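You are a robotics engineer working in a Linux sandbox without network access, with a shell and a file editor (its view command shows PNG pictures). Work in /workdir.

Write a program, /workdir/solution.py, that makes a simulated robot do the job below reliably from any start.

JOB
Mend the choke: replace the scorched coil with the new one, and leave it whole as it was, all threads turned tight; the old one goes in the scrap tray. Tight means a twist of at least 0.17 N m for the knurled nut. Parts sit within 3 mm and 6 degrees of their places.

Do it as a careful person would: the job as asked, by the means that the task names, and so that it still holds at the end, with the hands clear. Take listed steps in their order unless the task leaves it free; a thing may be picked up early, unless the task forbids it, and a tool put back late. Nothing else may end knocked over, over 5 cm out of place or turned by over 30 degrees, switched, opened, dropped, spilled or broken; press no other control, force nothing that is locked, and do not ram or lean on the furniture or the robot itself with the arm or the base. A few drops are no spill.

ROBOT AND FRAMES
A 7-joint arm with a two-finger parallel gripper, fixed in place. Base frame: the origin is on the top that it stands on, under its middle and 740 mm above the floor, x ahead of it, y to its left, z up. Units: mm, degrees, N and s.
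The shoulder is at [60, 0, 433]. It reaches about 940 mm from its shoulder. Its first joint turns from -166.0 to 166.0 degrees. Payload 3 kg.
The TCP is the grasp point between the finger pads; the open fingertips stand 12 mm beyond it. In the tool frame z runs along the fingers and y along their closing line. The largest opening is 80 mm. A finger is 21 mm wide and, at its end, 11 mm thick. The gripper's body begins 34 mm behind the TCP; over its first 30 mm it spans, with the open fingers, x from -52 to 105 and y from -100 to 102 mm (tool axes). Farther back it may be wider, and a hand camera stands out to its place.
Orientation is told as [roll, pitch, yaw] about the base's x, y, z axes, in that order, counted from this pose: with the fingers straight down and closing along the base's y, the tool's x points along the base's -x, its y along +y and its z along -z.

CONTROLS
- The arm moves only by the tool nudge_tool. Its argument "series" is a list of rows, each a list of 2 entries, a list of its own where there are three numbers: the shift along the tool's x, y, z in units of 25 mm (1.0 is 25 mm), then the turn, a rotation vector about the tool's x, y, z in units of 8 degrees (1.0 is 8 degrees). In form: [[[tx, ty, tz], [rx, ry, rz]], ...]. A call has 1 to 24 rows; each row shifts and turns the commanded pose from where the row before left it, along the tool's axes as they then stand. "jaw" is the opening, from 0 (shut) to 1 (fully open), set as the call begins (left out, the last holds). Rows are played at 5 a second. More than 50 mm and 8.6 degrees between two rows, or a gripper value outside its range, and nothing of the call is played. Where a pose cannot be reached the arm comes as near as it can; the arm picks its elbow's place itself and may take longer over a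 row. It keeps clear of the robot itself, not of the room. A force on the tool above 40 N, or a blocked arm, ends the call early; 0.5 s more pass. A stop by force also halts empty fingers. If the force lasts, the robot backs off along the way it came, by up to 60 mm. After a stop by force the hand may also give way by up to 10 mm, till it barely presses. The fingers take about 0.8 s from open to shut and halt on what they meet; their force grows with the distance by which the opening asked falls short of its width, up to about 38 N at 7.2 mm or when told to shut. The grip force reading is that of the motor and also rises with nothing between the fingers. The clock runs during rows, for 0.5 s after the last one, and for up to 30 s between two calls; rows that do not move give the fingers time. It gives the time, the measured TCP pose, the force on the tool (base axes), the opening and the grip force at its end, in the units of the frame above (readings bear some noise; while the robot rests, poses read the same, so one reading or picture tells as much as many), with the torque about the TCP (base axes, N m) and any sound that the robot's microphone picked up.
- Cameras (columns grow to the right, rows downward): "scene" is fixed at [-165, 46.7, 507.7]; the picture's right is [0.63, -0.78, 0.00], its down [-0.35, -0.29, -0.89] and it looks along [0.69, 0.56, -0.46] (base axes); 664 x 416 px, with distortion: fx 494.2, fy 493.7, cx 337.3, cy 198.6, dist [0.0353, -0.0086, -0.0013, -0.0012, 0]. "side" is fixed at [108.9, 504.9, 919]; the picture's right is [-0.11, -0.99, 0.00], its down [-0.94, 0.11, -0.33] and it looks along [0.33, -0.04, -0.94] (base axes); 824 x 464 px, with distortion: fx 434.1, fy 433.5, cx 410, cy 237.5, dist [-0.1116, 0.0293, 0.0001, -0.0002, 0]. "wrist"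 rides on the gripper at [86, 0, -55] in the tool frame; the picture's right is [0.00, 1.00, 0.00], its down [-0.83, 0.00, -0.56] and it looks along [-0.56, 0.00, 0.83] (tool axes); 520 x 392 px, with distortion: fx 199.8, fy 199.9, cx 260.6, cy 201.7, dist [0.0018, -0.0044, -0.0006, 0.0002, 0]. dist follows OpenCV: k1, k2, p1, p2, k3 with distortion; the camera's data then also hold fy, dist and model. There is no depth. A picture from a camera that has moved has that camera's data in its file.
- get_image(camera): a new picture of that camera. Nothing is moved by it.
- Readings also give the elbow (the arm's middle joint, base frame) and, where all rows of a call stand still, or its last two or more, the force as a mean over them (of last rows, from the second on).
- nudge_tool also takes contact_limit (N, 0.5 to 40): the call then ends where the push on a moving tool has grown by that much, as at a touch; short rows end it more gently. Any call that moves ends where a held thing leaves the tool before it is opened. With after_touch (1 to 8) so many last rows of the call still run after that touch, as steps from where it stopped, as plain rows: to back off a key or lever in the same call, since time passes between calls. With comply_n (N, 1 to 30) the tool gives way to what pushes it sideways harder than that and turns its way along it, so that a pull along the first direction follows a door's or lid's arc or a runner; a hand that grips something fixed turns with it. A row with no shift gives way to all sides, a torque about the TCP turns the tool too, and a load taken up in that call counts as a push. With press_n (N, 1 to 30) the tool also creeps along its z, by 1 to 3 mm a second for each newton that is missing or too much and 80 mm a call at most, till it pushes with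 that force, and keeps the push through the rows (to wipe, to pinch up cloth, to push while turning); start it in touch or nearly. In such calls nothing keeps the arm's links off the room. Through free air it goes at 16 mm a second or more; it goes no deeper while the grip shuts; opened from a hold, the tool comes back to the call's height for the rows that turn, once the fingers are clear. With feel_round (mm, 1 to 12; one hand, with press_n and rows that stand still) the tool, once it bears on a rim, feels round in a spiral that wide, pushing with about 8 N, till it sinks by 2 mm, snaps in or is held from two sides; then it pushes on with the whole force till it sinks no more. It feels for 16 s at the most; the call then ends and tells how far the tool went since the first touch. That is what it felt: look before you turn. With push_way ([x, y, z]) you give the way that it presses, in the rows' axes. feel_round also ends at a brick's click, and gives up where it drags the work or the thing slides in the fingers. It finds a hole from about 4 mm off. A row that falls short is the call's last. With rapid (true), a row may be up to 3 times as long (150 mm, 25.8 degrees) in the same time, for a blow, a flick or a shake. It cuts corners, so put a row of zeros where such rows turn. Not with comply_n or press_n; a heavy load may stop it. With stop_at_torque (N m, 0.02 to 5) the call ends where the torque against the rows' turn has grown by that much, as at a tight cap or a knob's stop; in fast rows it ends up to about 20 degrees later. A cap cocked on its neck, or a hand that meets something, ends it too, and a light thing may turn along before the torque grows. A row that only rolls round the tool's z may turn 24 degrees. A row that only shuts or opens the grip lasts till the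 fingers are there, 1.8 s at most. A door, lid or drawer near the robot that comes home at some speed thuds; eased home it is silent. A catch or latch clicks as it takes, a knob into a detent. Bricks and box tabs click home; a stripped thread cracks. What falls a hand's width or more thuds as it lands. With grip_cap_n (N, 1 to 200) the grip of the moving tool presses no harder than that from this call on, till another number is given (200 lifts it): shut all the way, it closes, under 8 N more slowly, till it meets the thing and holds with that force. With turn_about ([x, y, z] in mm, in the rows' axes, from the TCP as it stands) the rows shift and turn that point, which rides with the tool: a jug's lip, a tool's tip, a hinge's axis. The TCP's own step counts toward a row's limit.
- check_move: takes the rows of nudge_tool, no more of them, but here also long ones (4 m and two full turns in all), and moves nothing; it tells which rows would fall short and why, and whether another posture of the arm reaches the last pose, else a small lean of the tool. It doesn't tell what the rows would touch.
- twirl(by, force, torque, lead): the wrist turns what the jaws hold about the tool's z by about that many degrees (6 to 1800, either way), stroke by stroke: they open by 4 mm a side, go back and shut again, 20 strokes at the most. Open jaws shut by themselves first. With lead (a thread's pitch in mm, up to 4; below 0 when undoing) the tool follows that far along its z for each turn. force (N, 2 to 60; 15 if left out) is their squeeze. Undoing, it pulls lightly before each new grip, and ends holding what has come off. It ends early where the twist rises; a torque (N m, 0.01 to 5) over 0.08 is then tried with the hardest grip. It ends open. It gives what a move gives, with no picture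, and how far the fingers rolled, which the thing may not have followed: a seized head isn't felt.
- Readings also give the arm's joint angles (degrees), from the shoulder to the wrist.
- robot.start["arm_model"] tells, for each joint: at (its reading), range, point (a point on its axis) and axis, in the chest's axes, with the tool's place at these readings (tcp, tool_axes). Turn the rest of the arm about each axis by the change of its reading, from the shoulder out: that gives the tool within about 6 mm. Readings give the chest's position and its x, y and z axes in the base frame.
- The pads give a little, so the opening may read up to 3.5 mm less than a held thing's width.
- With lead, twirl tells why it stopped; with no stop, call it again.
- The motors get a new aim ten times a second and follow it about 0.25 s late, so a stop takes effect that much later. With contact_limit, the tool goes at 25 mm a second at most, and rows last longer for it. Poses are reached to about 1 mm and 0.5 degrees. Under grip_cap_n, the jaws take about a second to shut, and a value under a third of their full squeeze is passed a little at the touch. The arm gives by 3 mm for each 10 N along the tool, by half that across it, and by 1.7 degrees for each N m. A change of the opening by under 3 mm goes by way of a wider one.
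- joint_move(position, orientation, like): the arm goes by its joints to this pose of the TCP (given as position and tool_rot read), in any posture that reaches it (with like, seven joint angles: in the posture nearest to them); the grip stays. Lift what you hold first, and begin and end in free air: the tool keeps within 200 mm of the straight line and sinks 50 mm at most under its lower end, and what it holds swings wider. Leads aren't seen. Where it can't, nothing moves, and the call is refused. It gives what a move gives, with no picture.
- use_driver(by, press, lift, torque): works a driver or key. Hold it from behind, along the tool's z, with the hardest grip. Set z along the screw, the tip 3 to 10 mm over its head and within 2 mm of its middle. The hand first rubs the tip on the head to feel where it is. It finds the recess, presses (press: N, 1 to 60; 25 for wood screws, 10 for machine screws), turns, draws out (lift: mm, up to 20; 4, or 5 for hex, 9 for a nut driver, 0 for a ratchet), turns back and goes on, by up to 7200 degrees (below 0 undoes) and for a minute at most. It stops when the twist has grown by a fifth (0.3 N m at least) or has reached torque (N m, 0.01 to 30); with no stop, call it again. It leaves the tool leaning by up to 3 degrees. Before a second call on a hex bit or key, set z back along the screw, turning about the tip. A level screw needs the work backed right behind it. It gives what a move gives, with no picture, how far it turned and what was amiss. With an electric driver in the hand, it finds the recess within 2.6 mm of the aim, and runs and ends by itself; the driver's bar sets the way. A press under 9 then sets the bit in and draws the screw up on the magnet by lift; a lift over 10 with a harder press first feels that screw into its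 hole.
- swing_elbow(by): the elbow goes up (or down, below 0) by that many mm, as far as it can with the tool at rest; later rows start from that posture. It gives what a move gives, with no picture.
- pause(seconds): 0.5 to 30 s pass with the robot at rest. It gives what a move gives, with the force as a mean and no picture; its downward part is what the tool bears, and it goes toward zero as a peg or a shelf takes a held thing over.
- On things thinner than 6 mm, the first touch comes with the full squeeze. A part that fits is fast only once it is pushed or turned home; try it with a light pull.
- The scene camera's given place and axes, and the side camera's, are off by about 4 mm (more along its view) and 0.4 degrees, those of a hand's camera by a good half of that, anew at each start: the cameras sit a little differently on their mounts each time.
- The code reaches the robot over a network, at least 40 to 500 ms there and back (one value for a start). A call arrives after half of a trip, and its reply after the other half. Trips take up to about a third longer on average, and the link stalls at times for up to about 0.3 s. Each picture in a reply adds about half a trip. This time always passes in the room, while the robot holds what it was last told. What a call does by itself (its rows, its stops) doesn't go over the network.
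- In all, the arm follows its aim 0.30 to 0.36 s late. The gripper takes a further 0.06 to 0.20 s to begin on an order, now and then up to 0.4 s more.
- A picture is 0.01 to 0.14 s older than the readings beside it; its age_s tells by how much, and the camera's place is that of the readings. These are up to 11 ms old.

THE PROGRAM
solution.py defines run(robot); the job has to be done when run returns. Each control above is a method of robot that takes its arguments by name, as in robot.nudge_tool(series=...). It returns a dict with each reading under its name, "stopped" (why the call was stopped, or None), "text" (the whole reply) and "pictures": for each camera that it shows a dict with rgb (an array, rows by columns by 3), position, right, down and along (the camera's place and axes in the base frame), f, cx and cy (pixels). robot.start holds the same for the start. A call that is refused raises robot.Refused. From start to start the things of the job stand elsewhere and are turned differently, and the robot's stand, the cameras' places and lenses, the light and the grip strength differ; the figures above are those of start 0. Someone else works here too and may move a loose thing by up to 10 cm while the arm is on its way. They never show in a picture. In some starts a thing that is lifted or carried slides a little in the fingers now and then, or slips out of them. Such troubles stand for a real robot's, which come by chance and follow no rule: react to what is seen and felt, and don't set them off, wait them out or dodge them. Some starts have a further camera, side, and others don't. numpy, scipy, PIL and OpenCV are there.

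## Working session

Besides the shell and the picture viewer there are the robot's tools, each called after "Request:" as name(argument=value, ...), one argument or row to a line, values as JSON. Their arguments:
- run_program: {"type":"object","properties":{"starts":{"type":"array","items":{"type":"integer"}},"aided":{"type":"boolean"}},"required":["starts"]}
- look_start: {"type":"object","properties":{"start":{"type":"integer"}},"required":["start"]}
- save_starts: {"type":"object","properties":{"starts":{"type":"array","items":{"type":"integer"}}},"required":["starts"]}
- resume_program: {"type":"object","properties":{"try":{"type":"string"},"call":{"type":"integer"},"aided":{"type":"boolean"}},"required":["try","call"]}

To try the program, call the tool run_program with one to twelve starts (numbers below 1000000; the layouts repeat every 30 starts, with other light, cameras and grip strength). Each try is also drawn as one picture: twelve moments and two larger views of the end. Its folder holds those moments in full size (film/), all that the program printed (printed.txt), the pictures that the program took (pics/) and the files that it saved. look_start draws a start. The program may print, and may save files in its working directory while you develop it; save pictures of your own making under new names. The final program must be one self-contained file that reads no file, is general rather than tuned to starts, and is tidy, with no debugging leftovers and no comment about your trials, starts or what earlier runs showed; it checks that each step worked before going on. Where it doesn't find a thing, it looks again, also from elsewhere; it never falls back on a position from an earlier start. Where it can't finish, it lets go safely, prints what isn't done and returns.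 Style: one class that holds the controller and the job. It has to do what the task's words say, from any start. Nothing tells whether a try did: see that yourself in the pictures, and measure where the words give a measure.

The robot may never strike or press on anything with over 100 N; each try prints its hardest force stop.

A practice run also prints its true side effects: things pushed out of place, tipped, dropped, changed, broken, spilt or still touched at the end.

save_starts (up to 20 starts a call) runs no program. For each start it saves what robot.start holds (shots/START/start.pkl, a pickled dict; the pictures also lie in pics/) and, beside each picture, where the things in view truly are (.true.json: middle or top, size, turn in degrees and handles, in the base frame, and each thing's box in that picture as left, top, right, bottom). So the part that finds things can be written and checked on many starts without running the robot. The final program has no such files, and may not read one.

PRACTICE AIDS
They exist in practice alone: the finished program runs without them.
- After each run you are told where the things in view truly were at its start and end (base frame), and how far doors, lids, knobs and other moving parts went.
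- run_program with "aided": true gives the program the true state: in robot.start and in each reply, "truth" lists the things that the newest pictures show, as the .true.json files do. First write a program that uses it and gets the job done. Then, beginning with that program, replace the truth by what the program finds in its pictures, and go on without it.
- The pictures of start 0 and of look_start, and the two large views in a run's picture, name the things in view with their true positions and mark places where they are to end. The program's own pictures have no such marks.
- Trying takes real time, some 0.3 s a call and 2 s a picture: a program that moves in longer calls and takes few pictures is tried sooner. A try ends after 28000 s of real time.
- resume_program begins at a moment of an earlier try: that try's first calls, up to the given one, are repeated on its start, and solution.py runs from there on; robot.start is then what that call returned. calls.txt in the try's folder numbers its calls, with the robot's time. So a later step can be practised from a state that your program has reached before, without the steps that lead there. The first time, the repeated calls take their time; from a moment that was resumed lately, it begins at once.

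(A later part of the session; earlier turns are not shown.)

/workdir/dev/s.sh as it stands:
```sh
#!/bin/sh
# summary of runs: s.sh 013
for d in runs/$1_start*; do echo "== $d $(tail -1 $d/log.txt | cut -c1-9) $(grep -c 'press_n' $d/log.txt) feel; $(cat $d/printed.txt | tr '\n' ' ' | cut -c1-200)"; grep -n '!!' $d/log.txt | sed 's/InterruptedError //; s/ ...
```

```bash
cd /workdir; wc -l dev/p*.py; cat dev/build.sh; grep -n "passed its limit" runs/029_start{34,42}/log.txt | cut -c1-400; dev/s.sh 029
```

```text
  396 dev/p1_geom.py
   86 dev/p2_parts.py
  135 dev/p3_map.py
 1226 dev/p4_job.py
 1843 total
#!/bin/sh
# build.sh [final | slip DROPS SALT]
cd /workdir/dev
cat p1_geom.py p2_parts.py p3_map.py p4_job.py > ../solution.py
[ "$1" = final ] || cat spy.py >> ../solution.py
[ "$1" = slip ] && { cat exp_slip.py; echo "DROPS=$2; SALT=$3"; } >> ../solution.py
python3 -c "import ast;ast.parse(open('../solution.py').read())"
runs/029_start34/log.txt:117:  #70 150s n10 [380.8  -8.7 139.4] 200.6 e [  90.8 -168.7   81.9] [ 0.2  0.1 15.2] F [ 0.8  0.1 -0.1] T0.04 op 0.0 j3 5  STOP stopped in row 3: the force on the tool passed its limit at 40 N (the readings are from after the stop); the commanded pose is now the measured one stops so far: 1, the hardest at 40 N stopped in row 3: the force on the tool passed its limit at 
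runs/029_start42/log.txt:81:   #49 83s n7 [ 86.1 702.2  93.3] 220.2 e [21.3  8.8 -9.7] [-0.1 -0.1  0. ] F [ 0.7 -0.2  0.2] T0.10 op 23.8 j3 -28  STOP stopped in row 3: the force on the tool passed its limit at 40 N (the readings are from after the stop); the commanded pose is now the measured one stops so far: 1, the hardest at 40 N stopped in row 3: the force on the tool passed its limit at 40 N 
== runs/029_start30 cpu 117.8 3 feel; The choke is mended and the scorched coil is in the tray. 
184: !! the insulating bar slipped out of the fingers
342: !! the spacer ring slipped out of the fingers
540: !! the insulating bar does not go over its posts
735: !! the choke was not where it had been
== runs/029_start32 cpu 171.9 3 feel; The choke is mended and the scorched coil is in the tray. 
121: !! the knurled nut slipped out of the fingers
160: !! the knurled nut needs a new grip
197: !! the knurled nut needs a new grip
282: !! the iron yoke slipped out of the fingers
322: !! the fingers cannot get round the iron yoke
== runs/029_start34 cpu 245.0 3 feel; The choke is mended and the scorched coil is in the tray. 
118: !! the knurled nut slipped out of the fingers
152: !! the knurled nut slipped out of the fingers
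192: !! the arm was stopped on its way
200: !! the arm was stopped on its way
207: !! the arm was stopped on its way
258: !! the clamp bar slipped out of the fingers
303: !! the clamp bar needs a new grip
441: !! the new coil slipped out of the fingers
== runs/029_start35 cpu 154.7 3 feel; The choke is mended and the scorched coil is in the tray. 
325: !! the iron yoke slipped out of the fingers
476: !! the knurled nut slipped out of the fingers
508: !! the fingers came down on something at the knurled nut
547: !! the knurled nut needs a new grip
== runs/029_start37 cpu 533.4 0 feel; The choke is mended and the scorched coil is in the tray. 
84: !! the knurled nut slipped out of the fingers
202: !! the knurled nut needs a new grip
237: !! the knurled nut needs a new grip
323: !! the clamp bar slipped out of the fingers
365: !! the clamp bar needs a new grip
423: !! the insulating bar slipped out of the fingers
455: !! the fingers came down on something at the insulating bar
487: !! the fingers came down on something at the insulating bar
== runs/029_start40 cpu 92.92 2 feel; The choke is mended and the scorched coil is in the tray. 
348: !! the insulating bar slipped out of the fingers
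== runs/029_start42 cpu 131.3 3 feel; The choke is mended and the scorched coil is in the tray. 
321: !! the spacer ring slipped out of the fingers
439: !! the clamp bar slipped out of the fingers
633: !! the choke was not where it had been
== runs/029_start49 cpu 148.6 2 feel; The choke is mended and the scorched coil is in the tray. 
183: !! the spacer ring slipped out of the fingers
277: !! the new coil slipped out of the fingers
334: !! the new coil needs a new grip
== runs/029_start57 cpu 161.0 0 feel; The choke is mended and the scorched coil is in the tray. 
267: !! the new coil slipped out of the fingers
324: !! the new coil needs a new grip
369: !! the new coil slipped out of the fingers
556: !! the insulating bar does not go over its posts
```

```bash
cd /workdir; cat dev/p1_geom.py dev/p2_parts.py
```

```text
"""Mend the line choke: take it apart, swap the scorched coil for the new one, build it up again.

Lengths are in mm, angles in degrees, forces in N and twists in N m.  A pose is a 4 x 4 matrix
from a thing's own frame (origin in the middle of its foot, x along it, z up) to the base frame.
"""
import re
from contextlib import suppress
from functools import cache
from itertools import product
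from types import SimpleNamespace as Record

import cv2
import numpy as np
from scipy.ndimage import maximum_filter1d
from scipy.spatial.transform import Rotation

# ------------------------------------------------------------------------------------ geometry

UP = np.array([0.0, 0.0, 1.0])


def wrap(angle, period=360):
    return (angle + period / 2) % period - period / 2


def ray(angle):
    angle = np.radians(angle)
    return np.stack([np.cos(angle), np.sin(angle), np.zeros_like(angle)], axis=-1)


def at_height(point, height):
    return np.array([point[0], point[1], height], float)


def apart(a, b):
    return float(np.hypot(a[0] - b[0], a[1] - b[1]))


def turn(vector):
    return Rotation.from_rotvec(vector, degrees=True).as_matrix()


def turn_between(axes, other):
    return Rotation.from_matrix(axes.T @ other).as_rotvec(degrees=True)


def frame(position, axes=np.eye(3)):
    pose = np.eye(4)
    pose[:3, :3], pose[:3, 3] = axes, position
    return pose


def upright(position, yaw=0.0):
    return frame(position, turn(UP * yaw))


def nudged(pose, step):
    return pose @ frame(step[:3], turn(step[3:]))


def step_between(pose, other):
    return np.r_[apply(inverse(pose), spot(other)), turn_between(pose[:3, :3], other[:3, :3])]


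def raised(pose, by):
    return frame(UP * by) @ pose


def lifted_to(pose, height):
    return raised(pose, height - pose[2, 3])


def pivoted(pose, point, vector):
    """A pose turned about one of its own points, by a rotation vector in its own axes."""
    return pose @ frame(point, turn(vector)) @ frame(-np.asarray(point, float))


def apply(pose, points):
    return np.asarray(points, float) @ pose[:3, :3].T + pose[:3, 3]


def spot(pose):
    return pose[:3, 3].copy()


def heading(pose):
    return float(np.degrees(np.arctan2(pose[1, 0], pose[0, 0])))


def tilt(pose):
    return float(np.degrees(np.arccos(np.clip(pose[2, 2], -1, 1))))


def inverse(pose):
    return frame(-pose[:3, :3].T @ pose[:3, 3], pose[:3, :3].T)


# -------------------------------------------------------------------------------------- shapes

def line(start, end, spacing=3.0):
    """Samples along an edge, each a point followed by the edge's direction."""
    start, end = np.array(start, float), np.array(end, float)
    length = np.linalg.norm(end - start)
    count = max(1, round(length / spacing))
    points = start + np.outer((np.arange(count) + 0.5) / count, end - start)
    return np.hstack([points, np.tile((end - start) / length, (count, 1))])


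def circle(diameter, x, z):
    angles = np.linspace(0, 360, 4 * max(4, round(diameter / 3)), endpoint=False)
    return np.hstack([ray(angles) * diameter / 2 + [x, 0, z], ray(angles + 90)])


def loop(outline, z):
    return np.vstack([line([*a, z], [*b, z]) for a, b in zip(outline, np.roll(outline, -1, 0))])


def rectangle(length, width, corner=0.0):
    """An outline, anticlockwise, with its corners cut off or not."""
    x, y = length / 2, width / 2
    half = [[x, corner - y], [x, y - corner], [x - corner, y], [corner - x, y]]
    half = np.array(half if corner else half[:2])
    return np.vstack([half, -half])


def prism(outline, low, high, edges, round_about=None, hollow=0):
    """A convex solid: the planes that bound it, for hiding things, and its edges."""
    sides = np.roll(outline, -1, 0) - outline
    normals = np.c_[sides[:, 1], -sides[:, 0]] / np.linalg.norm(sides, axis=1)[:, None]
    planes = np.c_[normals, np.zeros(len(normals)), (normals * outline).sum(1)]
    planes = np.vstack([planes, [0, 0, 1, high], [0, 0, -1, -low]])
    return Record(planes=planes, edges=np.vstack(edges), low=low, high=high, round=round_about,
                  hollow=hollow)


def block(length, width, low, high, corner=0.0, holes=(0, 0), rim=0, hollow=0):
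    outline = rectangle(length, width, corner)
    edges = [loop(outline, high), loop(outline, low)]
    offset, diameter = holes
    if diameter:
        edges += [circle(diameter, x, high) for x in (-offset, offset)]
    if rim:
        edges.append(loop(rectangle(length - 2 * rim, width - 2 * rim, corner), high))
    return prism(outline, low, high, edges, hollow=hollow)


def drum(diameter, low, high, x=0.0, bore=0.0):
    outline = ray(np.arange(0, 360, 22.5))[:, :2] * diameter / 2 + [x, 0]
    edges = [circle(diameter, x, high), circle(diameter, x, low)]
    if bore:
        edges += [circle(bore, x, high), circle(bore, x, low)]
    return prism(outline, low, high, edges, (x, diameter / 2))


def flanks(solid, eye):
    """The two upright lines that bound a round solid as seen from the eye."""
    x, radius = solid.round
    distance = apart(eye, (x, 0))
    if distance < radius * 1.2:
        return []
    facing = np.degrees(np.arctan2(eye[1], eye[0] - x))
    spread = np.degrees(np.arccos(radius / distance))
    feet = ray(facing + np.array([-spread, spread])) * radius + [x, 0, 0]
    return [line(foot + UP * solid.low, foot + UP * solid.high) for foot in feet]


def hidden(points, eye, body):
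    """Which points have a solid of the body between them and the eye, all in the body's frame."""
    result = np.zeros(len(points), bool)
    for pose, solid in body:
        normals = solid.planes[:, :3] @ pose[:3, :3].T
        room = solid.planes[:, 3] - 0.4 - (points - pose[:3, 3]) @ normals.T
        rate = (eye - points) @ normals.T
        reach = room / np.where(np.abs(rate) < 1e-9, 1e-9, rate)
        enter = np.where(rate < 0, reach, 0).max(1)
        leave = np.where(rate >= 0, reach, 1).min(1)
        result |= enter < leave
    return result


def outline_from(body, eye, others=()):
    """The edge samples of a body, a list of (pose, solid), that the eye can see."""
    samples = []
    for pose, solid in body:
        own = [solid.edges] + (flanks(solid, apply(inverse(pose), eye)) if solid.round else [])
        own = np.vstack(own)
        samples.append(np.hstack([apply(pose, own[:, :3]), own[:, 3:] @ pose[:3, :3].T]))
    samples = np.vstack(samples)
    return samples[~hidden(samples[:, :3], eye, [*body, *others])]


def placed(solids, pose=np.eye(4)):
    return [(pose, solid) for solid in solids]


# ------------------------------------------------------------------------------------ pictures

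def view_of(picture):
    axes = np.array([picture["right"], picture["down"], picture["along"]], float).T
    rgb = np.asarray(picture["rgb"], np.float32)
    return Record(
        camera=frame(picture["position"], Rotation.from_matrix(axes).as_matrix()),
        image=cv2.GaussianBlur(rgb, (0, 0), 0.6),
        clear=cv2.erode(np.ones(rgb.shape[:2], np.uint8), np.ones((7, 7), np.uint8),
                        borderValue=0),
        focal=np.array([picture["f"], picture.get("fy", picture["f"])]),
        centre=np.array([picture["cx"], picture["cy"]]),
        dist=list(picture.get("dist", [0, 0, 0, 0])),
    )


def pixels(view, local):
    """Pixels of points in the camera's frame; those behind or far beside it fall outside."""
    depth = np.maximum(local[..., 2], 1e-3)
    x, y = np.clip(local[..., 0] / depth, -1.9, 1.9), np.clip(local[..., 1] / depth, -1.9, 1.9)
    k1, k2, p1, p2 = view.dist[:4]
    square = x * x + y * y
    gain = np.maximum(1 + k1 * square + k2 * square * square, 0.8)
    bent = np.stack([x * gain + 2 * p1 * x * y + p2 * (square + 2 * x * x),
                     y * gain + 2 * p2 * x * y + p1 * (square + 2 * y * y)], axis=-1)
    return np.where(local[..., 2:] > 1, bent * view.focal + view.centre, -99.0)


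def project(view, points):
    return pixels(view, apply(inverse(view.camera), points))


def sample(image, where, blend=cv2.INTER_LINEAR, border=cv2.BORDER_REPLICATE):
    if not where.size:
        return np.zeros(where.shape[:-1] + image.shape[2:], image.dtype)
    grid = np.asarray(where, np.float32).reshape(len(where), -1, 2)
    values = cv2.remap(image, grid, None, blend, borderMode=border)
    return values.reshape(where.shape[:-1] + image.shape[2:])


def in_sight(view, where):
    return sample(view.clear, where, cv2.INTER_NEAREST, cv2.BORDER_CONSTANT) > 0


def mask_hand(view, tool, opening):
    """Blank the fingers and the gripper's body in a picture of the wrist camera."""
    gap = opening / 2
    slabs = [((-12, 12), (gap - 1, gap + 15), (-12, 13)), ((-13, 13), (gap, gap + 31), (-36, -10))]
    for xs, ys, zs in slabs:
        for side in (-1, 1):
            corners = apply(tool, [(x, side * y, z) for x in xs for y in ys for z in zs])
            hull = cv2.convexHull(project(view, corners).round().astype(np.int32))
            cv2.fillConvexPoly(view.clear, hull, 0)
    view.clear[int(project(view, apply(tool, [(0, 0, -26)]))[0, 1]):] = 0


def edges_across(view, where, across, span):
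    """The four plainest edges within span pixels across each expected one: how far off they
    lie, and how plain they are from 0 to 1."""
    steps = np.arange(-span - 1, span + 1.01, 0.5)
    along = across[:, ::-1] * [1, -1]
    track = where[:, None] + steps[:, None] * across[:, None]
    profile = sum(sample(view.image, track + shift * along[:, None], cv2.INTER_CUBIC)
                  for shift in (-1, 0, 1)) / 3
    slope = np.linalg.norm(profile[:, 2:] - profile[:, :-2], axis=2)
    before, middle, after = slope[:, :-2], slope[:, 1:-1], slope[:, 2:]
    contrast = (middle / (profile[:, 2:-2].mean(2) + 25)) ** 2
    plain = np.where((middle >= before) & (middle > after), contrast / (contrast + 0.004), 0)
    between = 0.5 * (after - before) / np.maximum(2 * middle - before - after, 1e-6)
    offset = steps[2:-2] + 0.5 * np.clip(between, -0.5, 0.5)
    best = np.argsort(-plain, axis=1)[:, :4]
    return np.take_along_axis(offset, best, 1), np.take_along_axis(plain, best, 1)


def edge_terms(view, camera, body, pose, others, span):
    """For each edge sample in sight: four offsets, their plainness, and how a step of the body
    (six numbers) or of the camera (six more) would move the sample across its edge."""
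    local = inverse(camera) @ pose
    samples = outline_from(body, spot(inverse(local)), [(inverse(pose) @ p, s) for p, s in others])
    points, seen = samples[:, :3], apply(local, samples[:, :3])
    where = pixels(view, seen)
    along = pixels(view, apply(local, points + 0.1 * samples[:, 3:])) - where
    length = np.linalg.norm(along, axis=1)
    keep = (length > 1e-3) & in_sight(view, where)
    if not keep.any():
        return np.zeros((0, 20))
    points, seen, where = points[keep], seen[keep], where[keep]
    across = along[keep, ::-1] * [1, -1] / length[keep, None]
    pull = np.stack([((pixels(view, seen + 0.01 * axis) - where) * across).sum(1) / 0.01
                     for axis in np.eye(3)], axis=1)
    own = pull @ local[:3, :3]
    return np.hstack([*edges_across(view, where, across, span), own,
                      np.radians(np.cross(points, own)), -pull, -np.radians(np.cross(seen, pull))])


def fit(views, body, pose, slack, others=(), mount_slack=(0,) * 6, spans=(8, 4, 2.5)):
    """Lay a body's edges on those in the pictures.  slack says how far each of the six parts of
    its pose may give, mount_slack the same for the camera's seat.  The score is the share of
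    the edges in sight that were found where they belong."""
    scale = np.array([*slack, *mount_slack], float)
    total = np.zeros(12)
    for span in spans:
        terms = np.vstack([edge_terms(view, nudged(view.camera, total[6:]), body,
                                      nudged(pose, total[:6]), others, span) for view in views])
        if len(terms) < 12:
            return Record(pose=pose, mount=np.zeros(6), score=0.0, count=0)
        offset, plain, effect = terms[:, :4], terms[:, 4:8], terms[:, 8:] * scale
        step = np.zeros(12)
        for blur in np.geomspace(span / 2, max(span / 6, 0.6), 12):
            match = plain * np.exp(-0.5 * ((offset - (effect @ step)[:, None]) / blur) ** 2)
            share = match / (match.sum(1, keepdims=True) + 0.3)
            normal = effect.T @ (effect * share.sum(1, keepdims=True)) + np.eye(12)
            step = np.linalg.solve(normal, effect.T @ (share * offset).sum(1) - total / (scale + 1e-9))
        total += step * scale
    return Record(pose=nudged(pose, total[:6]), mount=total[6:],
                  score=float(match.max(1).mean()), count=len(terms))


def merit(found):
    """A fit's score, discounted where little of the body shows."""
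    return found.score * found.count / (found.count + 100)


def plan_grid(centre, reach, cell):
    """Points of the table's plane round a centre; rows run along y and columns along x."""
    steps = np.arange(-round(reach / cell), round(reach / cell) + 1) * cell
    x, y = np.meshgrid(centre[0] + steps, centre[1] + steps)
    return np.stack([x, y, np.zeros_like(x)], axis=-1)


def edge_maps(views, grid, ways, tint):
    """How plainly the pictures show an edge of each direction at each point of a level grid.
    Busy areas count for less, and only edges beside a colour that passes the tint's test."""
    maps = np.zeros((len(ways),) + grid.shape[:2], np.float32)
    looks = np.zeros(grid.shape[:2], np.float32)
    for view in views:
        where = project(view, grid)
        flat, seen = sample(view.image, where), in_sight(view, where)
        wanted = seen * cv2.dilate(np.uint8(tint(*flat.transpose(2, 0, 1))), np.ones((3, 3)))
        level = cv2.blur(flat.mean(2), (3, 3)) + 25
        dx, dy = (cv2.Sobel(flat, cv2.CV_32F, *order, scale=1 / 8) / level[..., None]
                  for order in ((1, 0), (0, 1)))
        xx, xy, yy = (dx * dx).sum(2), (dx * dy).sum(2), (dy * dy).sum(2)
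        sight = np.float32(grid - spot(view.camera))
        for index, way in enumerate(np.float32(ways)):
            x, y = (way[i] - way[2] * sight[..., i] / sight[..., 2] for i in (0, 1))
            share = (y * y * xx - 2 * x * y * xy + x * x * yy) / (x * x + y * y + 0.001)
            share = (share / (xx + yy + 0.002)) ** 3
            maps[index] += (cv2.GaussianBlur(share, (0, 0), 0.7) - 0.7 * cv2.blur(share, (15, 15))) * wanted
        looks += seen
    return maps / (looks + 0.3)


def candidates(views, body, attitudes, centre, reach, cell, count, tint=lambda r, g, b: r >= 0,
               limits=None):
    """The poses within reach of a centre where the edges of a body's upper side show best.  An
    attitude is a pose about the origin and the yaws to try it with.  limits is a plan of the least and
    the greatest height of the body's foot; without it, the body stands on the bench."""
    outlines = []
    for rest, yaws in attitudes:
        samples = outline_from([(rest @ pose, solid) for pose, solid in body], UP * 1e5)
        samples = samples[np.abs(samples[:, 5]) < 0.8]
        samples = samples[::1 + len(samples) // 80]
        for spin in (upright(UP * 0, yaw) for yaw in yaws):
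            outlines.append((spin @ rest, apply(spin, samples[:, :3]), apply(spin, samples[:, 3:])))
    ways = ray(np.arange(0, 180, 22.5))
    if any(np.abs(tangents[:, 2]).max() > 0.4 for _, _, tangents in outlines):
        ways = np.vstack([ways, 0.8 * ray(np.arange(0, 360, 30)) + 0.6 * UP])
    rim = int(max(np.abs(points[:, :2]).max() for _, points, _ in outlines) / cell) + 2
    grid = plan_grid(centre, reach + rim * cell, cell)
    inner = grid[rim:-rim, rim:-rim]
    maps_at = cache(lambda level: edge_maps(views, grid + UP * level * cell, ways, tint))
    span = np.zeros(inner.shape[:2] + (2,)) if limits is None else look_up(limits, inner)
    found = []
    for height in range(0, int(span.max()) + 1, 5):
        allowed = (span[..., 0] <= height) & (height <= span[..., 1])
        left, top, columns, rows = cv2.boundingRect(allowed.astype(np.uint8))
        for rest, points, tangents in outlines * bool(rows):
            score = np.where(allowed, 0, np.float32(-np.inf))[top:top + rows, left:left + columns].copy()
            shifts = ((points + UP * height) / cell).round().astype(int) + [rim + left, rim + top, 0]
            for (x, y, z), way in zip(shifts.tolist(), np.abs(tangents @ ways.T).argmax(1)):
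                score += maps_at(z)[way, y:y + rows, x:x + columns]
            for _ in range(max(3, count // len(outlines))):
                _, best, _, (x, y) = cv2.minMaxLoc(score)
                found.append((best / len(points), frame(inner[top + y, left + x] + UP * height) @ rest))
                cv2.circle(score, (x, y), int(12 / cell), -np.inf, -1)
    poses = []
    for score, pose in sorted(found, key=lambda entry: -entry[0])[:2000]:
        if len(poses) < count and score > 0 and all(
                np.linalg.norm(spot(pose) - spot(other)) > 12 or pose[:3, 2] @ other[:3, 2] < 0.85
                for other in poses):
            poses.append(pose)
    return poses


def colour_at(views, points):
    """The middling colour of these points, over the pictures that show them."""
    colours = [sample(v.image, where)[in_sight(v, where)]
               for v in views for where in [project(v, points)]]
    colours = np.vstack(colours)
    return np.median(colours, axis=0) if len(colours) else np.zeros(3)


# --------------------------------------------------------------------------------------- parts

FINGERS_DOWN = np.diag([-1.0, 1.0, -1.0])
LEGS = (-60.0, 0.0, 60.0)
STUDS = (-102.0, 102.0)
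CORE = [block(240, 84, 0, 8), block(150, 26, 8, 22),
        *(drum(5.5, 8, 113, x) for x in STUDS), *(drum(20, 22, 67, x) for x in LEGS),
        *(drum(4.8, 67, 88, x) for x in (LEGS[0], LEGS[2]))]
TRAY = [block(120, 120, 0, 30, corner=4, rim=5, hollow=26)]
NUT = [drum(24.2, 8, 20, bore=7), drum(14, 0, 8, bore=7)]
CLAMP = [block(226, 23.8, 0, 10, corner=5, holes=(102, 8))]
INSULATOR = [block(150, 22, 0, 10, corner=1.5, holes=(60, 7))]
YOKE = [block(150, 26, 0, 14, holes=(60, 7))]
RING = [drum(34, 0, 11, bore=24)]
COIL = [drum(44, 0, 34, bore=23.4)]


def part(name, solids, size, grip, seat, entry, tint):
    """size is length, width and height, grip the TCP's height over the foot, seat the foot's x
    and z in the choke, entry the foot's height as the holes meet their posts, and tint a test of
    the top's red, green and blue.  The long bar is held off its middle, so that the camera sees
    one of its holes.  place is "seat", "hand", "bench", "tray", "astray" or "lost"."""
    length, width, height = size
    across = np.linspace(-0.3, 0.3, 15) * length * (length != width)
    face = np.c_[across, np.zeros(15), np.full(15, height)]
    if length == width:
        face += ray(np.arange(15) * 24) * 0.42 * width
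    return Record(name=name, solids=solids, length=length, width=width, height=height,
                  round=length == width, threaded=solids is NUT, tint=tint, face=face,
                  points=np.vstack([solid.edges[:, :3] for solid in solids]),
                  waist=UP * (solids[0].low + solids[0].high) / 2,
                  grip=frame([-12 * (length > 200), 0, grip], FINGERS_DOWN),
                  seat=np.array([seat[0], 0.0, seat[1]]), entry=entry,
                  place="seat", pose=None, park=None, facing=None, off=0.0, tried=[])


def nut_on(stud):
    return part("knurled nut", NUT, (24.2, 24.2, 20), 15.5, (stud, 101), 113,
                lambda r, g, b: (g > 1.15 * b) & (r - g < 1.2 * (g - b)))


def coil_on(leg, name):
    return part(name, COIL, (44, 44, 34), 36, (leg, 22), 67,
                lambda r, g, b: (r > 1.4 * b) & (g > 1.25 * b))


def ring_on(leg):
    return part("spacer ring", RING, (34, 34, 11), 13.5, (leg, 56), 67,
                lambda r, g, b: (r < 1.25 * g) & (g < 1.55 * b))


def bars():
    """From the top down."""
    return [
        part("clamp bar", CLAMP, (226, 24, 10), 13.5, (0, 91), 113, lambda r, g, b: r < 1.3 * b),
        part("insulating bar", INSULATOR, (150, 22, 10), 13.5, (0, 81), 88,
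             lambda r, g, b: r > 1.2 * g),
        part("iron yoke", YOKE, (150, 26, 14), 14, (0, 67), 88, lambda r, g, b: r < 1.12 * g),
    ]


def scrap_tray():
    return part("scrap tray", TRAY, (120, 120.1, 30), 0, (0, 0), 0, lambda r, g, b: r > 1.25 * g)


def alike(part, pose):
    """The poses that a part's symmetry makes the same as this one."""
    if part.round and 10 < tilt(pose) < 170:
        pose = pose @ upright(UP * 0, np.degrees(np.arctan2(pose[2, 1], pose[2, 0])))
    sides = [pose] if part.threaded else [pose, pivoted(pose, part.waist, [0, 180, 0])]
    return [side @ upright(UP * 0, spin) for side in sides
            for spin in range(0, 360, 15 if part.round else 180)]


def attitudes(part):
    """The ways a part may come to rest, with its waist over the origin, and the yaws that differ."""
    if part.round:
        leans = [([0, pitch, 0], range(0, 360, 20) if pitch % 180 else [0])
                 for pitch in range(0, 181 if part.threaded else 91, 18)]
    else:
        leans = [([roll, 0, 0], range(0, 180, 3)) for roll in (0, 22, 90, -22)]
        leans += [([0, pitch, 0], range(0, 360, 3)) for pitch in (5, 12, 22)]
    poses = [(frame(UP * 0, turn(lean)) @ frame(-part.waist), yaws) for lean, yaws in leans]
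    return [(raised(pose, -apply(pose, part.points)[:, 2].min()), yaws) for pose, yaws in poses]
```

```bash
cd /workdir; cat dev/p3_map.py; sed -n 1,420p dev/p4_job.py
```

```text
# ----------------------------------------------------------------------------------- bench map

CELL = 5.0
GRID = plan_grid((0, 0), 1000, CELL)


def cells(points):
    """Column and row in GRID of each point."""
    index = ((np.asarray(points)[..., :2] - GRID[0, 0, :2]) / CELL).round().astype(np.int32)
    return index.clip(0, len(GRID) - 1)


def look_up(plan, points):
    index = cells(points)
    return plan[index[..., 1], index[..., 0]]


def patch(pose, length, width, ahead=0.0):
    """Points that fill a rectangle in a pose's frame, its middle that far along x."""
    x, y = np.meshgrid(np.linspace(-length / 2, length / 2, int(length / 3) + 2) + ahead,
                       np.linspace(-width / 2, width / 2, int(width / 3) + 2))
    return apply(pose, np.c_[x.ravel(), y.ravel(), np.zeros(x.size)])


def stamp(points):
    plan = np.zeros(GRID.shape[:2], bool)
    index = cells(points)
    plan[index[:, 1], index[:, 0]] = True
    return plan


def room(blocked):
    """How far each cell is from the nearest blocked one."""
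    return cv2.distanceTransform((~blocked).astype(np.uint8), cv2.DIST_L2, 5) * CELL


def closed(plan, gap):
    return room(room(plan) > gap) > gap


def relief_of(body):
    """How high a body stands on each cell."""
    relief = np.zeros(GRID.shape[:2], np.float32)
    for pose, solid in body:
        points = apply(pose, solid.edges[:, :3])
        index = cells(points)
        top = float(points[:, 2].max() - solid.hollow)
        relief = np.maximum(relief, cv2.fillConvexPoly(0 * relief, cv2.convexHull(index), top))
        np.maximum.at(relief, (index[:, 1], index[:, 0]), points[:, 2])
    return relief


def spread(relief, by):
    size = 2 * round(by / CELL) + 1
    return cv2.dilate(relief, cv2.getStructuringElement(cv2.MORPH_ELLIPSE, (size, size)))


def overlap(relief, points):
    """How far a set of points has to rise to be clear of the relief."""
    return (look_up(relief, points) - points[..., 2]).max(-1)


def ground_in(view, seeds, body):
    """Three masks of a picture: bare bench or floor (wide smooth areas of about the seed points'
    colour), what the known body covers, and sharp edges."""
    covered = np.zeros_like(view.clear)
    for pose, solid in body:
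        where = project(view, apply(pose, solid.edges[:, :3]))
        where = where[(where != -99).all(1)]
        if len(where):
            cv2.fillConvexPoly(covered, cv2.convexHull(where.round().astype(np.int32)), 1)
    covered = cv2.dilate(covered, np.ones((9, 9), np.uint8))
    tone = np.log(view.image + 20)
    fine = cv2.GaussianBlur(tone, (0, 0), 0.7) - cv2.GaussianBlur(tone, (0, 0), 4)
    slope = sum(cv2.Sobel(fine, cv2.CV_32F, *order, scale=1 / 8) ** 2 for order in ((1, 0), (0, 1)))
    slope = np.sqrt(slope.mean(2))
    smooth = cv2.erode(((slope < 0.016) & (view.clear > covered)).astype(np.uint8), np.ones((3, 3)))
    _, labels, stats, _ = cv2.connectedComponentsWithStats(smooth, connectivity=4)
    where = project(view, seeds)
    tones = sample(tone, where)[sample(smooth, where, cv2.INTER_NEAREST, cv2.BORDER_CONSTANT) > 0]
    if len(tones) < 20:
        return None
    bare, off = np.zeros_like(covered), tone - np.median(tones, axis=0)
    for label in 1 + np.flatnonzero(stats[1:, cv2.CC_STAT_AREA] > 800):
        typical = np.median(off[labels == label], axis=0)
        if np.ptp(typical) < 0.16 and -0.4 < typical.mean() < 0.32 - 2 * np.ptp(typical):
            bare[labels == label] = 1
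    bare[off.mean(2) < -0.55] = 0
    return cv2.dilate(bare, np.ones((5, 5))), covered, (slope > 0.011).astype(np.uint8)


def inside_rim(rim, inside):
    """The cells on the same side as a point of each long straight line in the rim."""
    result = None
    for _ in range(3):
        lines = cv2.HoughLines(rim.astype(np.uint8), 1, np.pi / 720, 45)
        if lines is None:
            break
        reach, angle = lines[0, 0]
        side = (GRID - GRID[0, 0]) @ ray(np.degrees(angle)) - reach * CELL
        side *= np.sign(look_up(side, inside))
        rim = rim & (np.abs(side) > 4 * CELL)
        result = side > 0 if result is None else result & (side > 0)
    return result


def map_bench(views, body, inside):
    """Where the bench can take a part, and where nothing but the known body stands up from it.
    A place in the air is free if a picture shows bare ground, or that body, behind it.  A plain
    wall looks the same, so both are trusted only near the body."""
    distance = room(relief_of(body) > 0)
    seeds = GRID[(distance > 10) & (distance < 30)]
    counts = np.zeros(GRID.shape[:2] + (3,))
    through = {40: np.zeros(GRID.shape[:2], bool), 85: np.zeros(GRID.shape[:2], bool)}
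    for view in views:
        masks = ground_in(view, seeds, body)
        if masks is None:
            continue
        bare, covered, sharp = masks
        open_to_view = view.clear > covered
        shown = np.dstack([bare, sharp & open_to_view, open_to_view])
        eye = spot(view.camera)
        steep = np.linalg.norm(GRID - at_height(eye, 0), axis=2, keepdims=True) < 1.5 * eye[2]
        counts += steep * sample(shown, project(view, GRID), cv2.INTER_NEAREST, cv2.BORDER_CONSTANT)
        for height, free in through.items():
            where = project(view, GRID + UP * height)
            free |= sample(bare | covered, where, cv2.INTER_NEAREST, cv2.BORDER_CONSTANT) > 0
    bare, sharp = (counts[..., i] / np.maximum(counts[..., 2], 1) for i in (0, 1))
    bench = closed((bare > 0.45) | (distance < 18), 10)
    within = inside_rim((sharp > 0.55) & (cv2.blur(sharp, (13, 13)) < 0.42) & bench, inside)
    bench &= distance < 70 if within is None else within & (distance < 220)
    labels = cv2.connectedComponents(bench.astype(np.uint8), connectivity=4)[1]
    return labels == look_up(labels, inside), closed(through[40] & through[85], 10) & (distance < 320)


# ----------------------------------------------------------------------------------------- arm

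SHOULDER = np.array([60.0, 0.0, 433.0])
UPPER_ARM, FOREARM = 327, 393
WRIST_REACH = (225, 710)      # from the shoulder
ROLL_RANGE = (-98, 202)       # the wrist's range of yaw, counted from the hand's bearing
NUT_REACH = (310, 780)        # radii at which the hand can turn a nut with the fingers down
LEAN_RANGE = np.array([[-30, -32, 0], [30, 45, 0]])     # about the tool's axes, near the bench
OVER_CHOKE = 145              # a height of the TCP that clears the choke
OVER_ALL = 330                # and one that clears everything on the bench
CLUTTER = 105                 # the height allowed for what is seen to stand up, but is not known
TALL = 280                    # and the most that it may have
THREAD = 6.0                  # turns, of 1 mm each, from a stud's first thread to the nut's seat
TIGHT = 0.27
GRASP_PRICES = {"usual": 0, "square": 40, "rough": 200}
MOUNT_SLACK = (2, 2, 3, 0.2, 0.2, 0.2)
STUD_FEET = np.array([[x, 0, 0] for x in STUDS])
ATTEMPTS = [(0, 0, 0), (0, 0, 0), (0, 0, 0.5), (0, 0, -0.5),    # along, across, twist
            (1, 0, 0), (-1, 0, 0), (0, 1, 0), (0, -1, 0)]

Setback = InterruptedError    # an attempt went wrong; look again and retry


def bearing(point):
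    point = np.asarray(point)
    return np.degrees(np.arctan2(point[..., 1], point[..., 0] - SHOULDER[0]))


def radius(point):
    point = np.asarray(point)
    return np.hypot(point[..., 0] - SHOULDER[0], point[..., 1])


def around(distance, direction, height):
    return at_height(SHOULDER + ray(direction) * distance, height)


def overreach(point, fingers):
    """How far the wrist is out of its reach, or bent too far back, with the TCP at a point and the
    fingers this way."""
    back = SHOULDER - point + 207 * fingers
    along, across = -(back * fingers).sum(-1), np.linalg.norm(np.cross(back, fingers), axis=-1) - 88
    wrist = np.hypot(along, across)
    span = wrist.clip(*WRIST_REACH)
    corner = np.arccos((FOREARM ** 2 + span ** 2 - UPPER_ARM ** 2) / (2 * FOREARM * span))
    lean = np.arccos(np.clip(-fingers[..., 2], -1, 1))
    bend = np.degrees(corner - np.arctan2(across, along) + 0.3 * lean)
    return np.abs(wrist - span) + 3 * np.maximum(bend - 18, 0)


def reachable(hand):
    """The same pose, but leaning in or out as far as the arm needs to get there."""
    leans = np.arange(-45, 45.1, 0.5)
    axes = turn(np.outer(leans, ray(bearing(spot(hand)) + 90))) @ hand[:3, :3]
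    return frame(spot(hand), axes[np.argmin(np.abs(leans) + 60 * overreach(spot(hand), axes[:, :, 2]))])


def hand_at(point, yaw):
    return frame(point, turn(UP * yaw) @ FINGERS_DOWN)


def leaning(point, yaw, pitch):
    return nudged(hand_at(point, yaw), [0, 0, 0, 0, pitch, 0])


def unwound(point, yaw):
    """A yaw as the wrist counts it at a point, without a jump anywhere in its range."""
    middle = bearing(point) + np.mean(ROLL_RANGE)
    return middle + wrap(yaw - middle)


def roll_left(point, yaw):
    """How far the wrist is from the nearer end of its range; below 0 it is beyond it."""
    return np.ptp(ROLL_RANGE) / 2 - np.abs(wrap(yaw - bearing(point) - np.mean(ROLL_RANGE)))


def yaw_of(hand):
    axes = hand[:3, :3] @ FINGERS_DOWN
    yaw = np.degrees(np.arctan2(axes[1, 0] - axes[0, 1], axes[0, 0] + axes[1, 1]))
    return float(unwound(spot(hand), yaw))


def lean_of(hand):
    """The turn about its own axes that has taken the hand from pointing straight down."""
    return turn_between(turn(UP * yaw_of(hand)) @ FINGERS_DOWN, hand[:3, :3])


def route(start, goal, step):
    """Poses of the hand along a straight line, close enough together to be rows."""
    first, last = (np.r_[spot(hand), yaw_of(hand), lean_of(hand)] for hand in (start, goal))
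    count = max(np.linalg.norm((last - first)[:3]) / step, np.linalg.norm((last - first)[3:]) / 8, 1)
    poses = [start]
    for between in np.linspace(first, last, int(np.ceil(count)) + 1)[1:]:
        pose = reachable(hand_at(between[:3], between[3]) @ frame(UP * 0, turn(between[4:])))
        leg = step_between(poses[-1], pose)
        shares = np.linspace(0, 1, int(np.linalg.norm(leg[3:]) / 8.4) + 2)[1:]
        poses += [nudged(poses[-1], leg * share) for share in shares]
    return poses[1:]


@cache
def underside(opening, spacing=5):
    """Points on the lower faces of the fingers and of the gripper's body, on its sides and round
    the wrist, in the tool frame."""
    gap = opening / 2
    faces = [(-10, 10, gap, gap + 11, 12), (-10, 10, gap, gap + 19, -2), (-12, 12, gap, gap + 26, -11),
             (-13, 13, gap + 15, gap + 56, -22), (-28, 28, 0, 104, -33), (-40, 40, 0, 90, -42),
             (-52, 70, 0, 35, -45), (68, 98, 0, 22, -49)]
    faces += [(x, x, 0, y, z) for x, y in ((-52, 35), (-40, 90), (40, 90)) for z in (-70, -95)]
    wrist = ray(np.arange(0, 360, 30))[:, None] * 52 - np.outer(np.arange(120, 281, 20), UP)
    return np.vstack([[(x, side * y, z) for x0, x1, y0, y1, z in faces for side in (-1, 1)
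                       for x in np.linspace(x0, x1, int(np.ceil((x1 - x0) / spacing)) + 1)
                       for y in np.linspace(y0, y1, int(np.ceil((y1 - y0) / spacing)) + 1)], *wrist])


def failures(part, pose):
    """A price for each time that about this pose has been of no use with the part."""
    return sum(60 for other in part.tried
               if np.abs(other - pose)[:3, :3].max() < 0.5 and apart(spot(other), spot(pose)) < 40)


def righting(in_hand):
    """The lean that brings a held part as near to upright as the bench allows, and the tilt
    that is left."""
    wanted = turn_between(FINGERS_DOWN, in_hand[:3, :3].T)
    lean = wanted.clip(*LEAN_RANGE)
    return lean, float(np.linalg.norm(wanted - lean))


def standing(part, in_hand, foot, yaw):
    """The hand's pose that stands a held part on a point."""
    hand = hand_at(UP * 0, yaw) @ frame(UP * 0, turn(righting(in_hand)[0]))
    lowest = apply(hand @ in_hand, part.points)[:, 2].min()
    return frame(foot - at_height(apply(hand @ in_hand, part.waist), lowest), hand[:3, :3])


def grasps(part):
    """All the ways to have a loose part between the pads with the hand about upright.  Their kind
    is "usual" (as on the choke), "square" (pads flat on its sides) or "rough" (just anyhow), and
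    leeway is how much higher the hand may stay."""
    shifts = [0] if part.round else np.linspace(-1, 1, 9) * (part.length / 2 - 12)
    pitches = range(-180, 180, 15) if part.round else range(-45, 46, 15)
    vectors = [[0, pitch, 0] for pitch in pitches] + [[-90, 0, 0], [90, 0, 0]]
    ways = [("square", pose, pivoted(pose, part.waist, vector) @ frame(part.waist, FINGERS_DOWN))
            for pose in alike(part, part.pose) for vector in vectors]
    ways += [("usual", pose, pose @ part.grip) for pose in alike(part, part.pose)]
    waist = apply(part.pose, part.waist)
    ways += [("rough", part.pose, reachable(leaning(waist, heading(part.pose) + yaw, pitch)))
             for yaw in range(0, 360, 15 if part.round else 180) for pitch in range(-30, 46, 15)]
    for kind, pose, hand in ways:
        lean = lean_of(hand)
        if (hand[2, 2] > 0 or np.abs(lean - lean.clip(*LEAN_RANGE)).max() > 2
                or roll_left(spot(hand), yaw_of(hand)) < 0.5 * np.linalg.norm(lean)):
            continue
        width = float(np.ptp(apply(pose, part.points) @ hand[:3, 1]))
        price = GRASP_PRICES[kind] + 0.3 * np.linalg.norm(lean) + 2 * (width - part.width) * (kind == "rough")
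        leeway = 3.5 if kind == "usual" else 12 * abs(hand[2, 2]) + 10 * abs(hand[2, 0]) - 1.5
        for shift in [0] if kind == "usual" else shifts:
            yield Record(kind=kind, pose=pose, hand=frame(pose[:3, 0] * shift) @ hand, width=width,
                         price=price + 0.5 * abs(shift), leeway=leeway)


def tops(part):
    """Points on top of a loose part where a fingertip may press, the middle one first."""
    own = apply(part.pose, part.points)
    if part.round:
        top = own[own[:, 2] > own[:, 2].max() - 2]
        return top.mean(0) + 0.75 * np.vstack([UP * 0, top[::1 + len(top) // 8] - top.mean(0)])
    slices = [own[np.abs(part.points[:, 0] - share * part.length) < 6] for share in (0, -0.2, 0.2, -0.4, 0.4)]
    return [points[points[:, 2] > points[:, 2].max() - 2].mean(0) for points in slices]


class ChokeRepair:
    """The controller and the job."""

    def __init__(self, robot):
        self.robot, self.reading = robot, robot.start
        self.aim, self.doubt = self.tool(), 0.1
        self.mount = inverse(self.tool()) @ view_of(robot.start["pictures"]["wrist"]).camera
        self.views, self.trail = [], []
        self.choke = self.bench = self.free = None
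        self.held = self.in_hand = None
        self.held_width, self.held_as_usual = 0.0, False
        self.nuts = [nut_on(x) for x in STUDS]
        self.bars = bars()
        self.rings = [ring_on(x) for x in LEGS]
        self.coils = [coil_on(x, "coil") for x in LEGS]
        self.new_coil, self.tray = coil_on(0, "new coil"), scrap_tray()
        self.new_coil.place = self.tray.place = "lost"
        self.parts = [*self.nuts, *self.bars, *self.rings, *self.coils, self.new_coil, self.tray]

    # ---------------------------------------------------------------------------------- moving

    def tool(self):
        axes = Rotation.from_euler("xyz", self.reading["tool_rot"], degrees=True).as_matrix()
        return frame(self.reading["position"], axes @ FINGERS_DOWN)

    def yaw(self):
        return yaw_of(self.aim)

    def play(self, poses, **options):
        """Take the commanded pose through these poses; False if the arm stopped before the end."""
        for first in range(0, len(poses), 24):
            batch = poses[first:first + 24]
            steps = np.array([step_between(a, b) for a, b in zip([self.aim, *batch], batch)])
            rows = (steps.reshape(-1, 2, 3) / [[25], [8]]).round(5).tolist()
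            self.reading = self.robot.nudge_tool(series=rows, **options)
            short = re.search(r"out of reach\D*(\d+)", self.reading["text"])
            if self.reading["stopped"] or "press_n" in options:
                self.aim, self.doubt = self.tool(), 4.0
            elif short:
                self.aim, self.doubt = batch[int(short.group(1)) - 1], 4.0
            else:
                self.aim = batch[-1]
                self.doubt += 0.3 * (np.linalg.norm(steps[:, :3], axis=1).sum() / 300) ** 2
            self.check_hold()
            if self.reading["stopped"] or short:
                return False
            if np.linalg.norm(spot(self.tool()) - spot(self.aim)) > 18:
                self.doubt = 4.0
                return False
        return True

    def check_hold(self):
        part = self.held
        if part and self.reading["opening"] < self.held_width - 6:
            part.pose, part.place, self.held = self.tool() @ self.in_hand, "lost", None
            raise Setback(f"the {part.name} slipped out of the fingers")

    def reckon(self):
        """Rows are relative, so the commanded pose is reckoned.  Draw it toward the measured one."""
        gain = self.doubt / (self.doubt + 1)
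        self.aim = nudged(self.aim, gain * step_between(self.aim, self.tool()))
        self.doubt *= 1 - gain

    def sweep(self, poses, **options):
        """Go through poses in free air."""
        if not self.play(poses, **options):
            raise Setback("the arm was stopped on its way")
        self.reckon()

    def move(self, goal, step, **options):
        return self.play(route(self.aim, goal, step), **options)

    def glide(self, goal, step=45, **options):
        self.sweep(route(self.aim, goal, step), **options)

    def home_in(self, goal):
        """Close what gap is left between the measured pose and a goal."""
        for _ in range(2):
            if np.linalg.norm(spot(self.tool()) - spot(goal)) > 1.2:
                self.doubt += 3
                self.reckon()
                self.move(goal, 2, contact_limit=5)

    def rise(self, height):
        if self.aim[2, 3] < height - 1:
            self.glide(lifted_to(self.aim, height), step=30 if self.held else 45)

    def roll(self, by, lead=0.0, **options):
        """Turn about the fingers (anticlockwise from above), once they have opened or shut;
        lead is a rise at the end."""
        count = max(1, int(np.ceil(abs(by) / 23.9)))
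        poses = [nudged(self.aim, [0, 0, 0, 0, 0, -by * (i + 1) / count]) for i in range(count)]
        poses = [self.aim] * ("jaw" in options) + poses
        return self.play(poses + [raised(poses[-1], lead)] * bool(lead), **options)

    def set_jaw(self, opening):
        self.play([self.aim] * 2, jaw=min(opening / 80, 1))

    def lower(self, goal, careful, force=3.0, fine=2.0):
        """Go down to a pose, the last stretch slowly; True if something was touched."""
        brink = raised(goal, careful)
        poses = route(self.aim, brink, 5) if self.aim[2, 3] > brink[2, 3] + 1 else [self.aim]
        return not self.play(poses + route(poses[-1], goal, fine), contact_limit=force)

    def by_joints(self, point, roll):
        """Go by the joints into a posture with the elbow upright; False if there is no way."""
        towards = float(bearing(point))
        try:
            self.reading = self.robot.joint_move(
                position=point.tolist(), orientation=[0, 0, float(wrap(towards + roll))],
                like=[towards, -15, 0, 145, 0, 50, -roll])
        except self.robot.Refused:
            return False
        self.aim, self.doubt = self.tool(), 1.0
        return True

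    def swing(self, point):
        """Go to a point high over the bench; if the stand's mast is in the way, pass inside it."""
        detours = [around(200, bearing(spot(self.aim)) + side, 700) for side in (35, 70, 0, -35, -70)]
        if not self.by_joints(point, -90):
            if not any(self.by_joints(via, -90) and self.by_joints(point, -90) for via in detours):
                raise Setback("the arm finds no way to the bench")

    def untwist(self):
        """Take up the plain posture again if the shoulder or the wrist has turned over."""
        angles = self.reading["joint angles"]
        if (angles[1] < -10 and abs(angles[2]) > 80) or abs(angles[4]) > 120:
            self.rise(OVER_ALL)
            self.swing(around(410, bearing(spot(self.aim)), 390))

    def least_height(self, goal):
        """OVER_ALL if the way to a pose passes closer to something tall than its ends lie."""
        if self.free is None:
            return 0
        way = look_up(room(~self.free), np.linspace(spot(self.aim), spot(goal), 30))
        return OVER_ALL * (way.min() < min(way[0], way[-1], 100) - 25)

    def travel(self, goal, **options):
        """Take the empty hand up, across and down to a pose in free air."""
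        self.untwist()
        turning = yaw_of(goal) - self.yaw()
        if apart(spot(self.aim), spot(goal)) > 15 or abs(turning) > 10:
            height = max(OVER_CHOKE, goal[2, 3], self.least_height(goal))
            self.rise(height)
            if abs(turning) > 45:
                low, high = bearing(spot(self.aim)) + np.array(ROLL_RANGE)
                self.roll(np.clip(yaw_of(goal), low, high) - self.yaw())
            self.glide(lifted_to(goal, height), **options)
            if height - goal[2, 3] < 1:
                return
        self.glide(goal, step=30, **options)

    def carry(self, goal, floor=30):
        """Take the held part to just above a pose of the hand, as low as the things on the way
        allow, so that it cannot fall far."""
        relief = np.maximum(spread(self.relief(), 15), floor)
        points = np.vstack([underside(self.held_width, 10), apply(self.in_hand, self.held.points)])
        way = [self.aim, *route(self.aim, goal, 30)]
        need = np.array([hand[2, 3] + overlap(relief, apply(hand, points)) + 12 for hand in way])
        need = np.maximum(maximum_filter1d(need, 3), self.least_height(goal))
        heights = np.minimum(np.maximum.accumulate(need), np.maximum.accumulate(need[::-1])[::-1])
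        poses = [self.aim]
        for hand, height in zip(way, heights):
            poses += route(poses[-1], lifted_to(hand, height), 40)
        self.sweep(poses[1:])

    def nearest_yaw(self, point, yaws):
        yaws = [float(unwound(point, yaw)) for yaw in yaws if roll_left(point, yaw) >= 0]
        return min(yaws, key=lambda yaw: abs(yaw - self.yaw()))

    # ---------------------------------------------------------------------------------- seeing

    def look(self):
        view = view_of(self.robot.get_image(camera="wrist")["pictures"]["wrist"])
        view.tool = self.tool()
        view.camera = view.tool @ self.mount
        mask_hand(view, view.tool, self.reading["opening"])
        return view

    def look_round(self, point, facing):
        """Pictures from one point, with the hand turned to each side that the wrist allows."""
        yaws = sorted(unwound(point, yaw) for yaw in facing + np.arange(0, 360, 90)
                      if roll_left(point, yaw) >= 0)
        views = []
        for yaw in yaws[::1 if self.yaw() < np.mean(yaws) else -1]:
            self.travel(hand_at(point, yaw), jaw=1)
            views.append(self.look())
        return views

    def reseat_camera(self, step, views):
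        self.mount = nudged(self.mount, step)
        for view in views:
            view.camera = view.tool @ self.mount

    def assembly(self, *without):
        """The core and the parts that are on it, in the choke's frame."""
        seated = [part for part in self.parts
                  if part.place == "seat" and not any(part is other for other in without)]
        return placed(CORE) + [(frame(part.seat + UP * part.off), solid)
                               for part in seated for solid in part.solids]

    def seat_of(self, part):
        return self.choke @ frame(part.seat + UP * part.off)

    def loose(self, without=None):
        """The parts that lie about at known places, in the base frame."""
        return [(part.pose, solid) for part in self.parts for solid in part.solids
                if part.place in ("bench", "tray", "astray") and part is not without]

    def scene(self, without=None):
        """Everything whose place is known, in the base frame."""
        return [(self.choke @ pose, solid) for pose, solid in self.assembly(without)] + self.loose(without)

    def relief(self, without=None, rim=CLUTTER):
        """The known things, and the unknown ones rising steeply from the height of their rims."""
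        unknown = np.clip(2 * room(self.free), rim, TALL) * ~self.free
        return np.maximum(relief_of(self.scene(without)), unknown)

    def search_choke(self, views, centre, reach, mount_slack=(0,) * 6):
        """The best fit of the choke within reach of a point, or None if there is no good one."""
        body = self.assembly()
        poses = candidates(views, body, [(np.eye(4), range(0, 180, 3))], centre, reach, 3, 2 + reach // 100)
        if self.choke is not None:
            facing = heading(self.choke)
            poses = [self.choke] + [upright(spot(pose), facing + wrap(heading(pose) - facing, 180))
                                    for pose in poses]
        fits = [fit(views, body, pose, (5, 5, 0, 0, 0, 3), (), mount_slack) for pose in poses]
        best = max(fits, key=lambda found: found.score + 0.03 * (found is fits[0]))
        return best if best.score > 0.38 and best.count > 250 else None

    def check_choke(self, view):
        """A setback, and a new study, if the picture does not show the choke where it was."""
        found = self.search_choke([view], spot(self.choke), 125)
        if found is None or np.abs(apply(inverse(self.choke) @ found.pose, STUD_FEET) - STUD_FEET).max() > 2.5:
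            self.study_choke()
            raise Setback("the choke was not where it had been")

    def weigh_up(self, part, views, pose, slack):
        """Fit a part; its score is nil unless enough of it shows, in the right colour, and clear
        of the bench and of the other things."""
        others = [(place, solid) for place, solid in self.scene(part) if not solid.hollow]
        found = fit(views, placed(part.solids), pose, slack, others)
        inner = apply(found.pose, part.face - 4 * UP)
        sunk = apply(found.pose, part.points)[:, 2].min() < -4.5 or (
            part is not self.tray and hidden(inner, inner + 0.01 * UP, others).mean() > 0.3)
        if sunk or found.count < 40 or not part.tint(*colour_at(views, apply(found.pose, part.face))):
```

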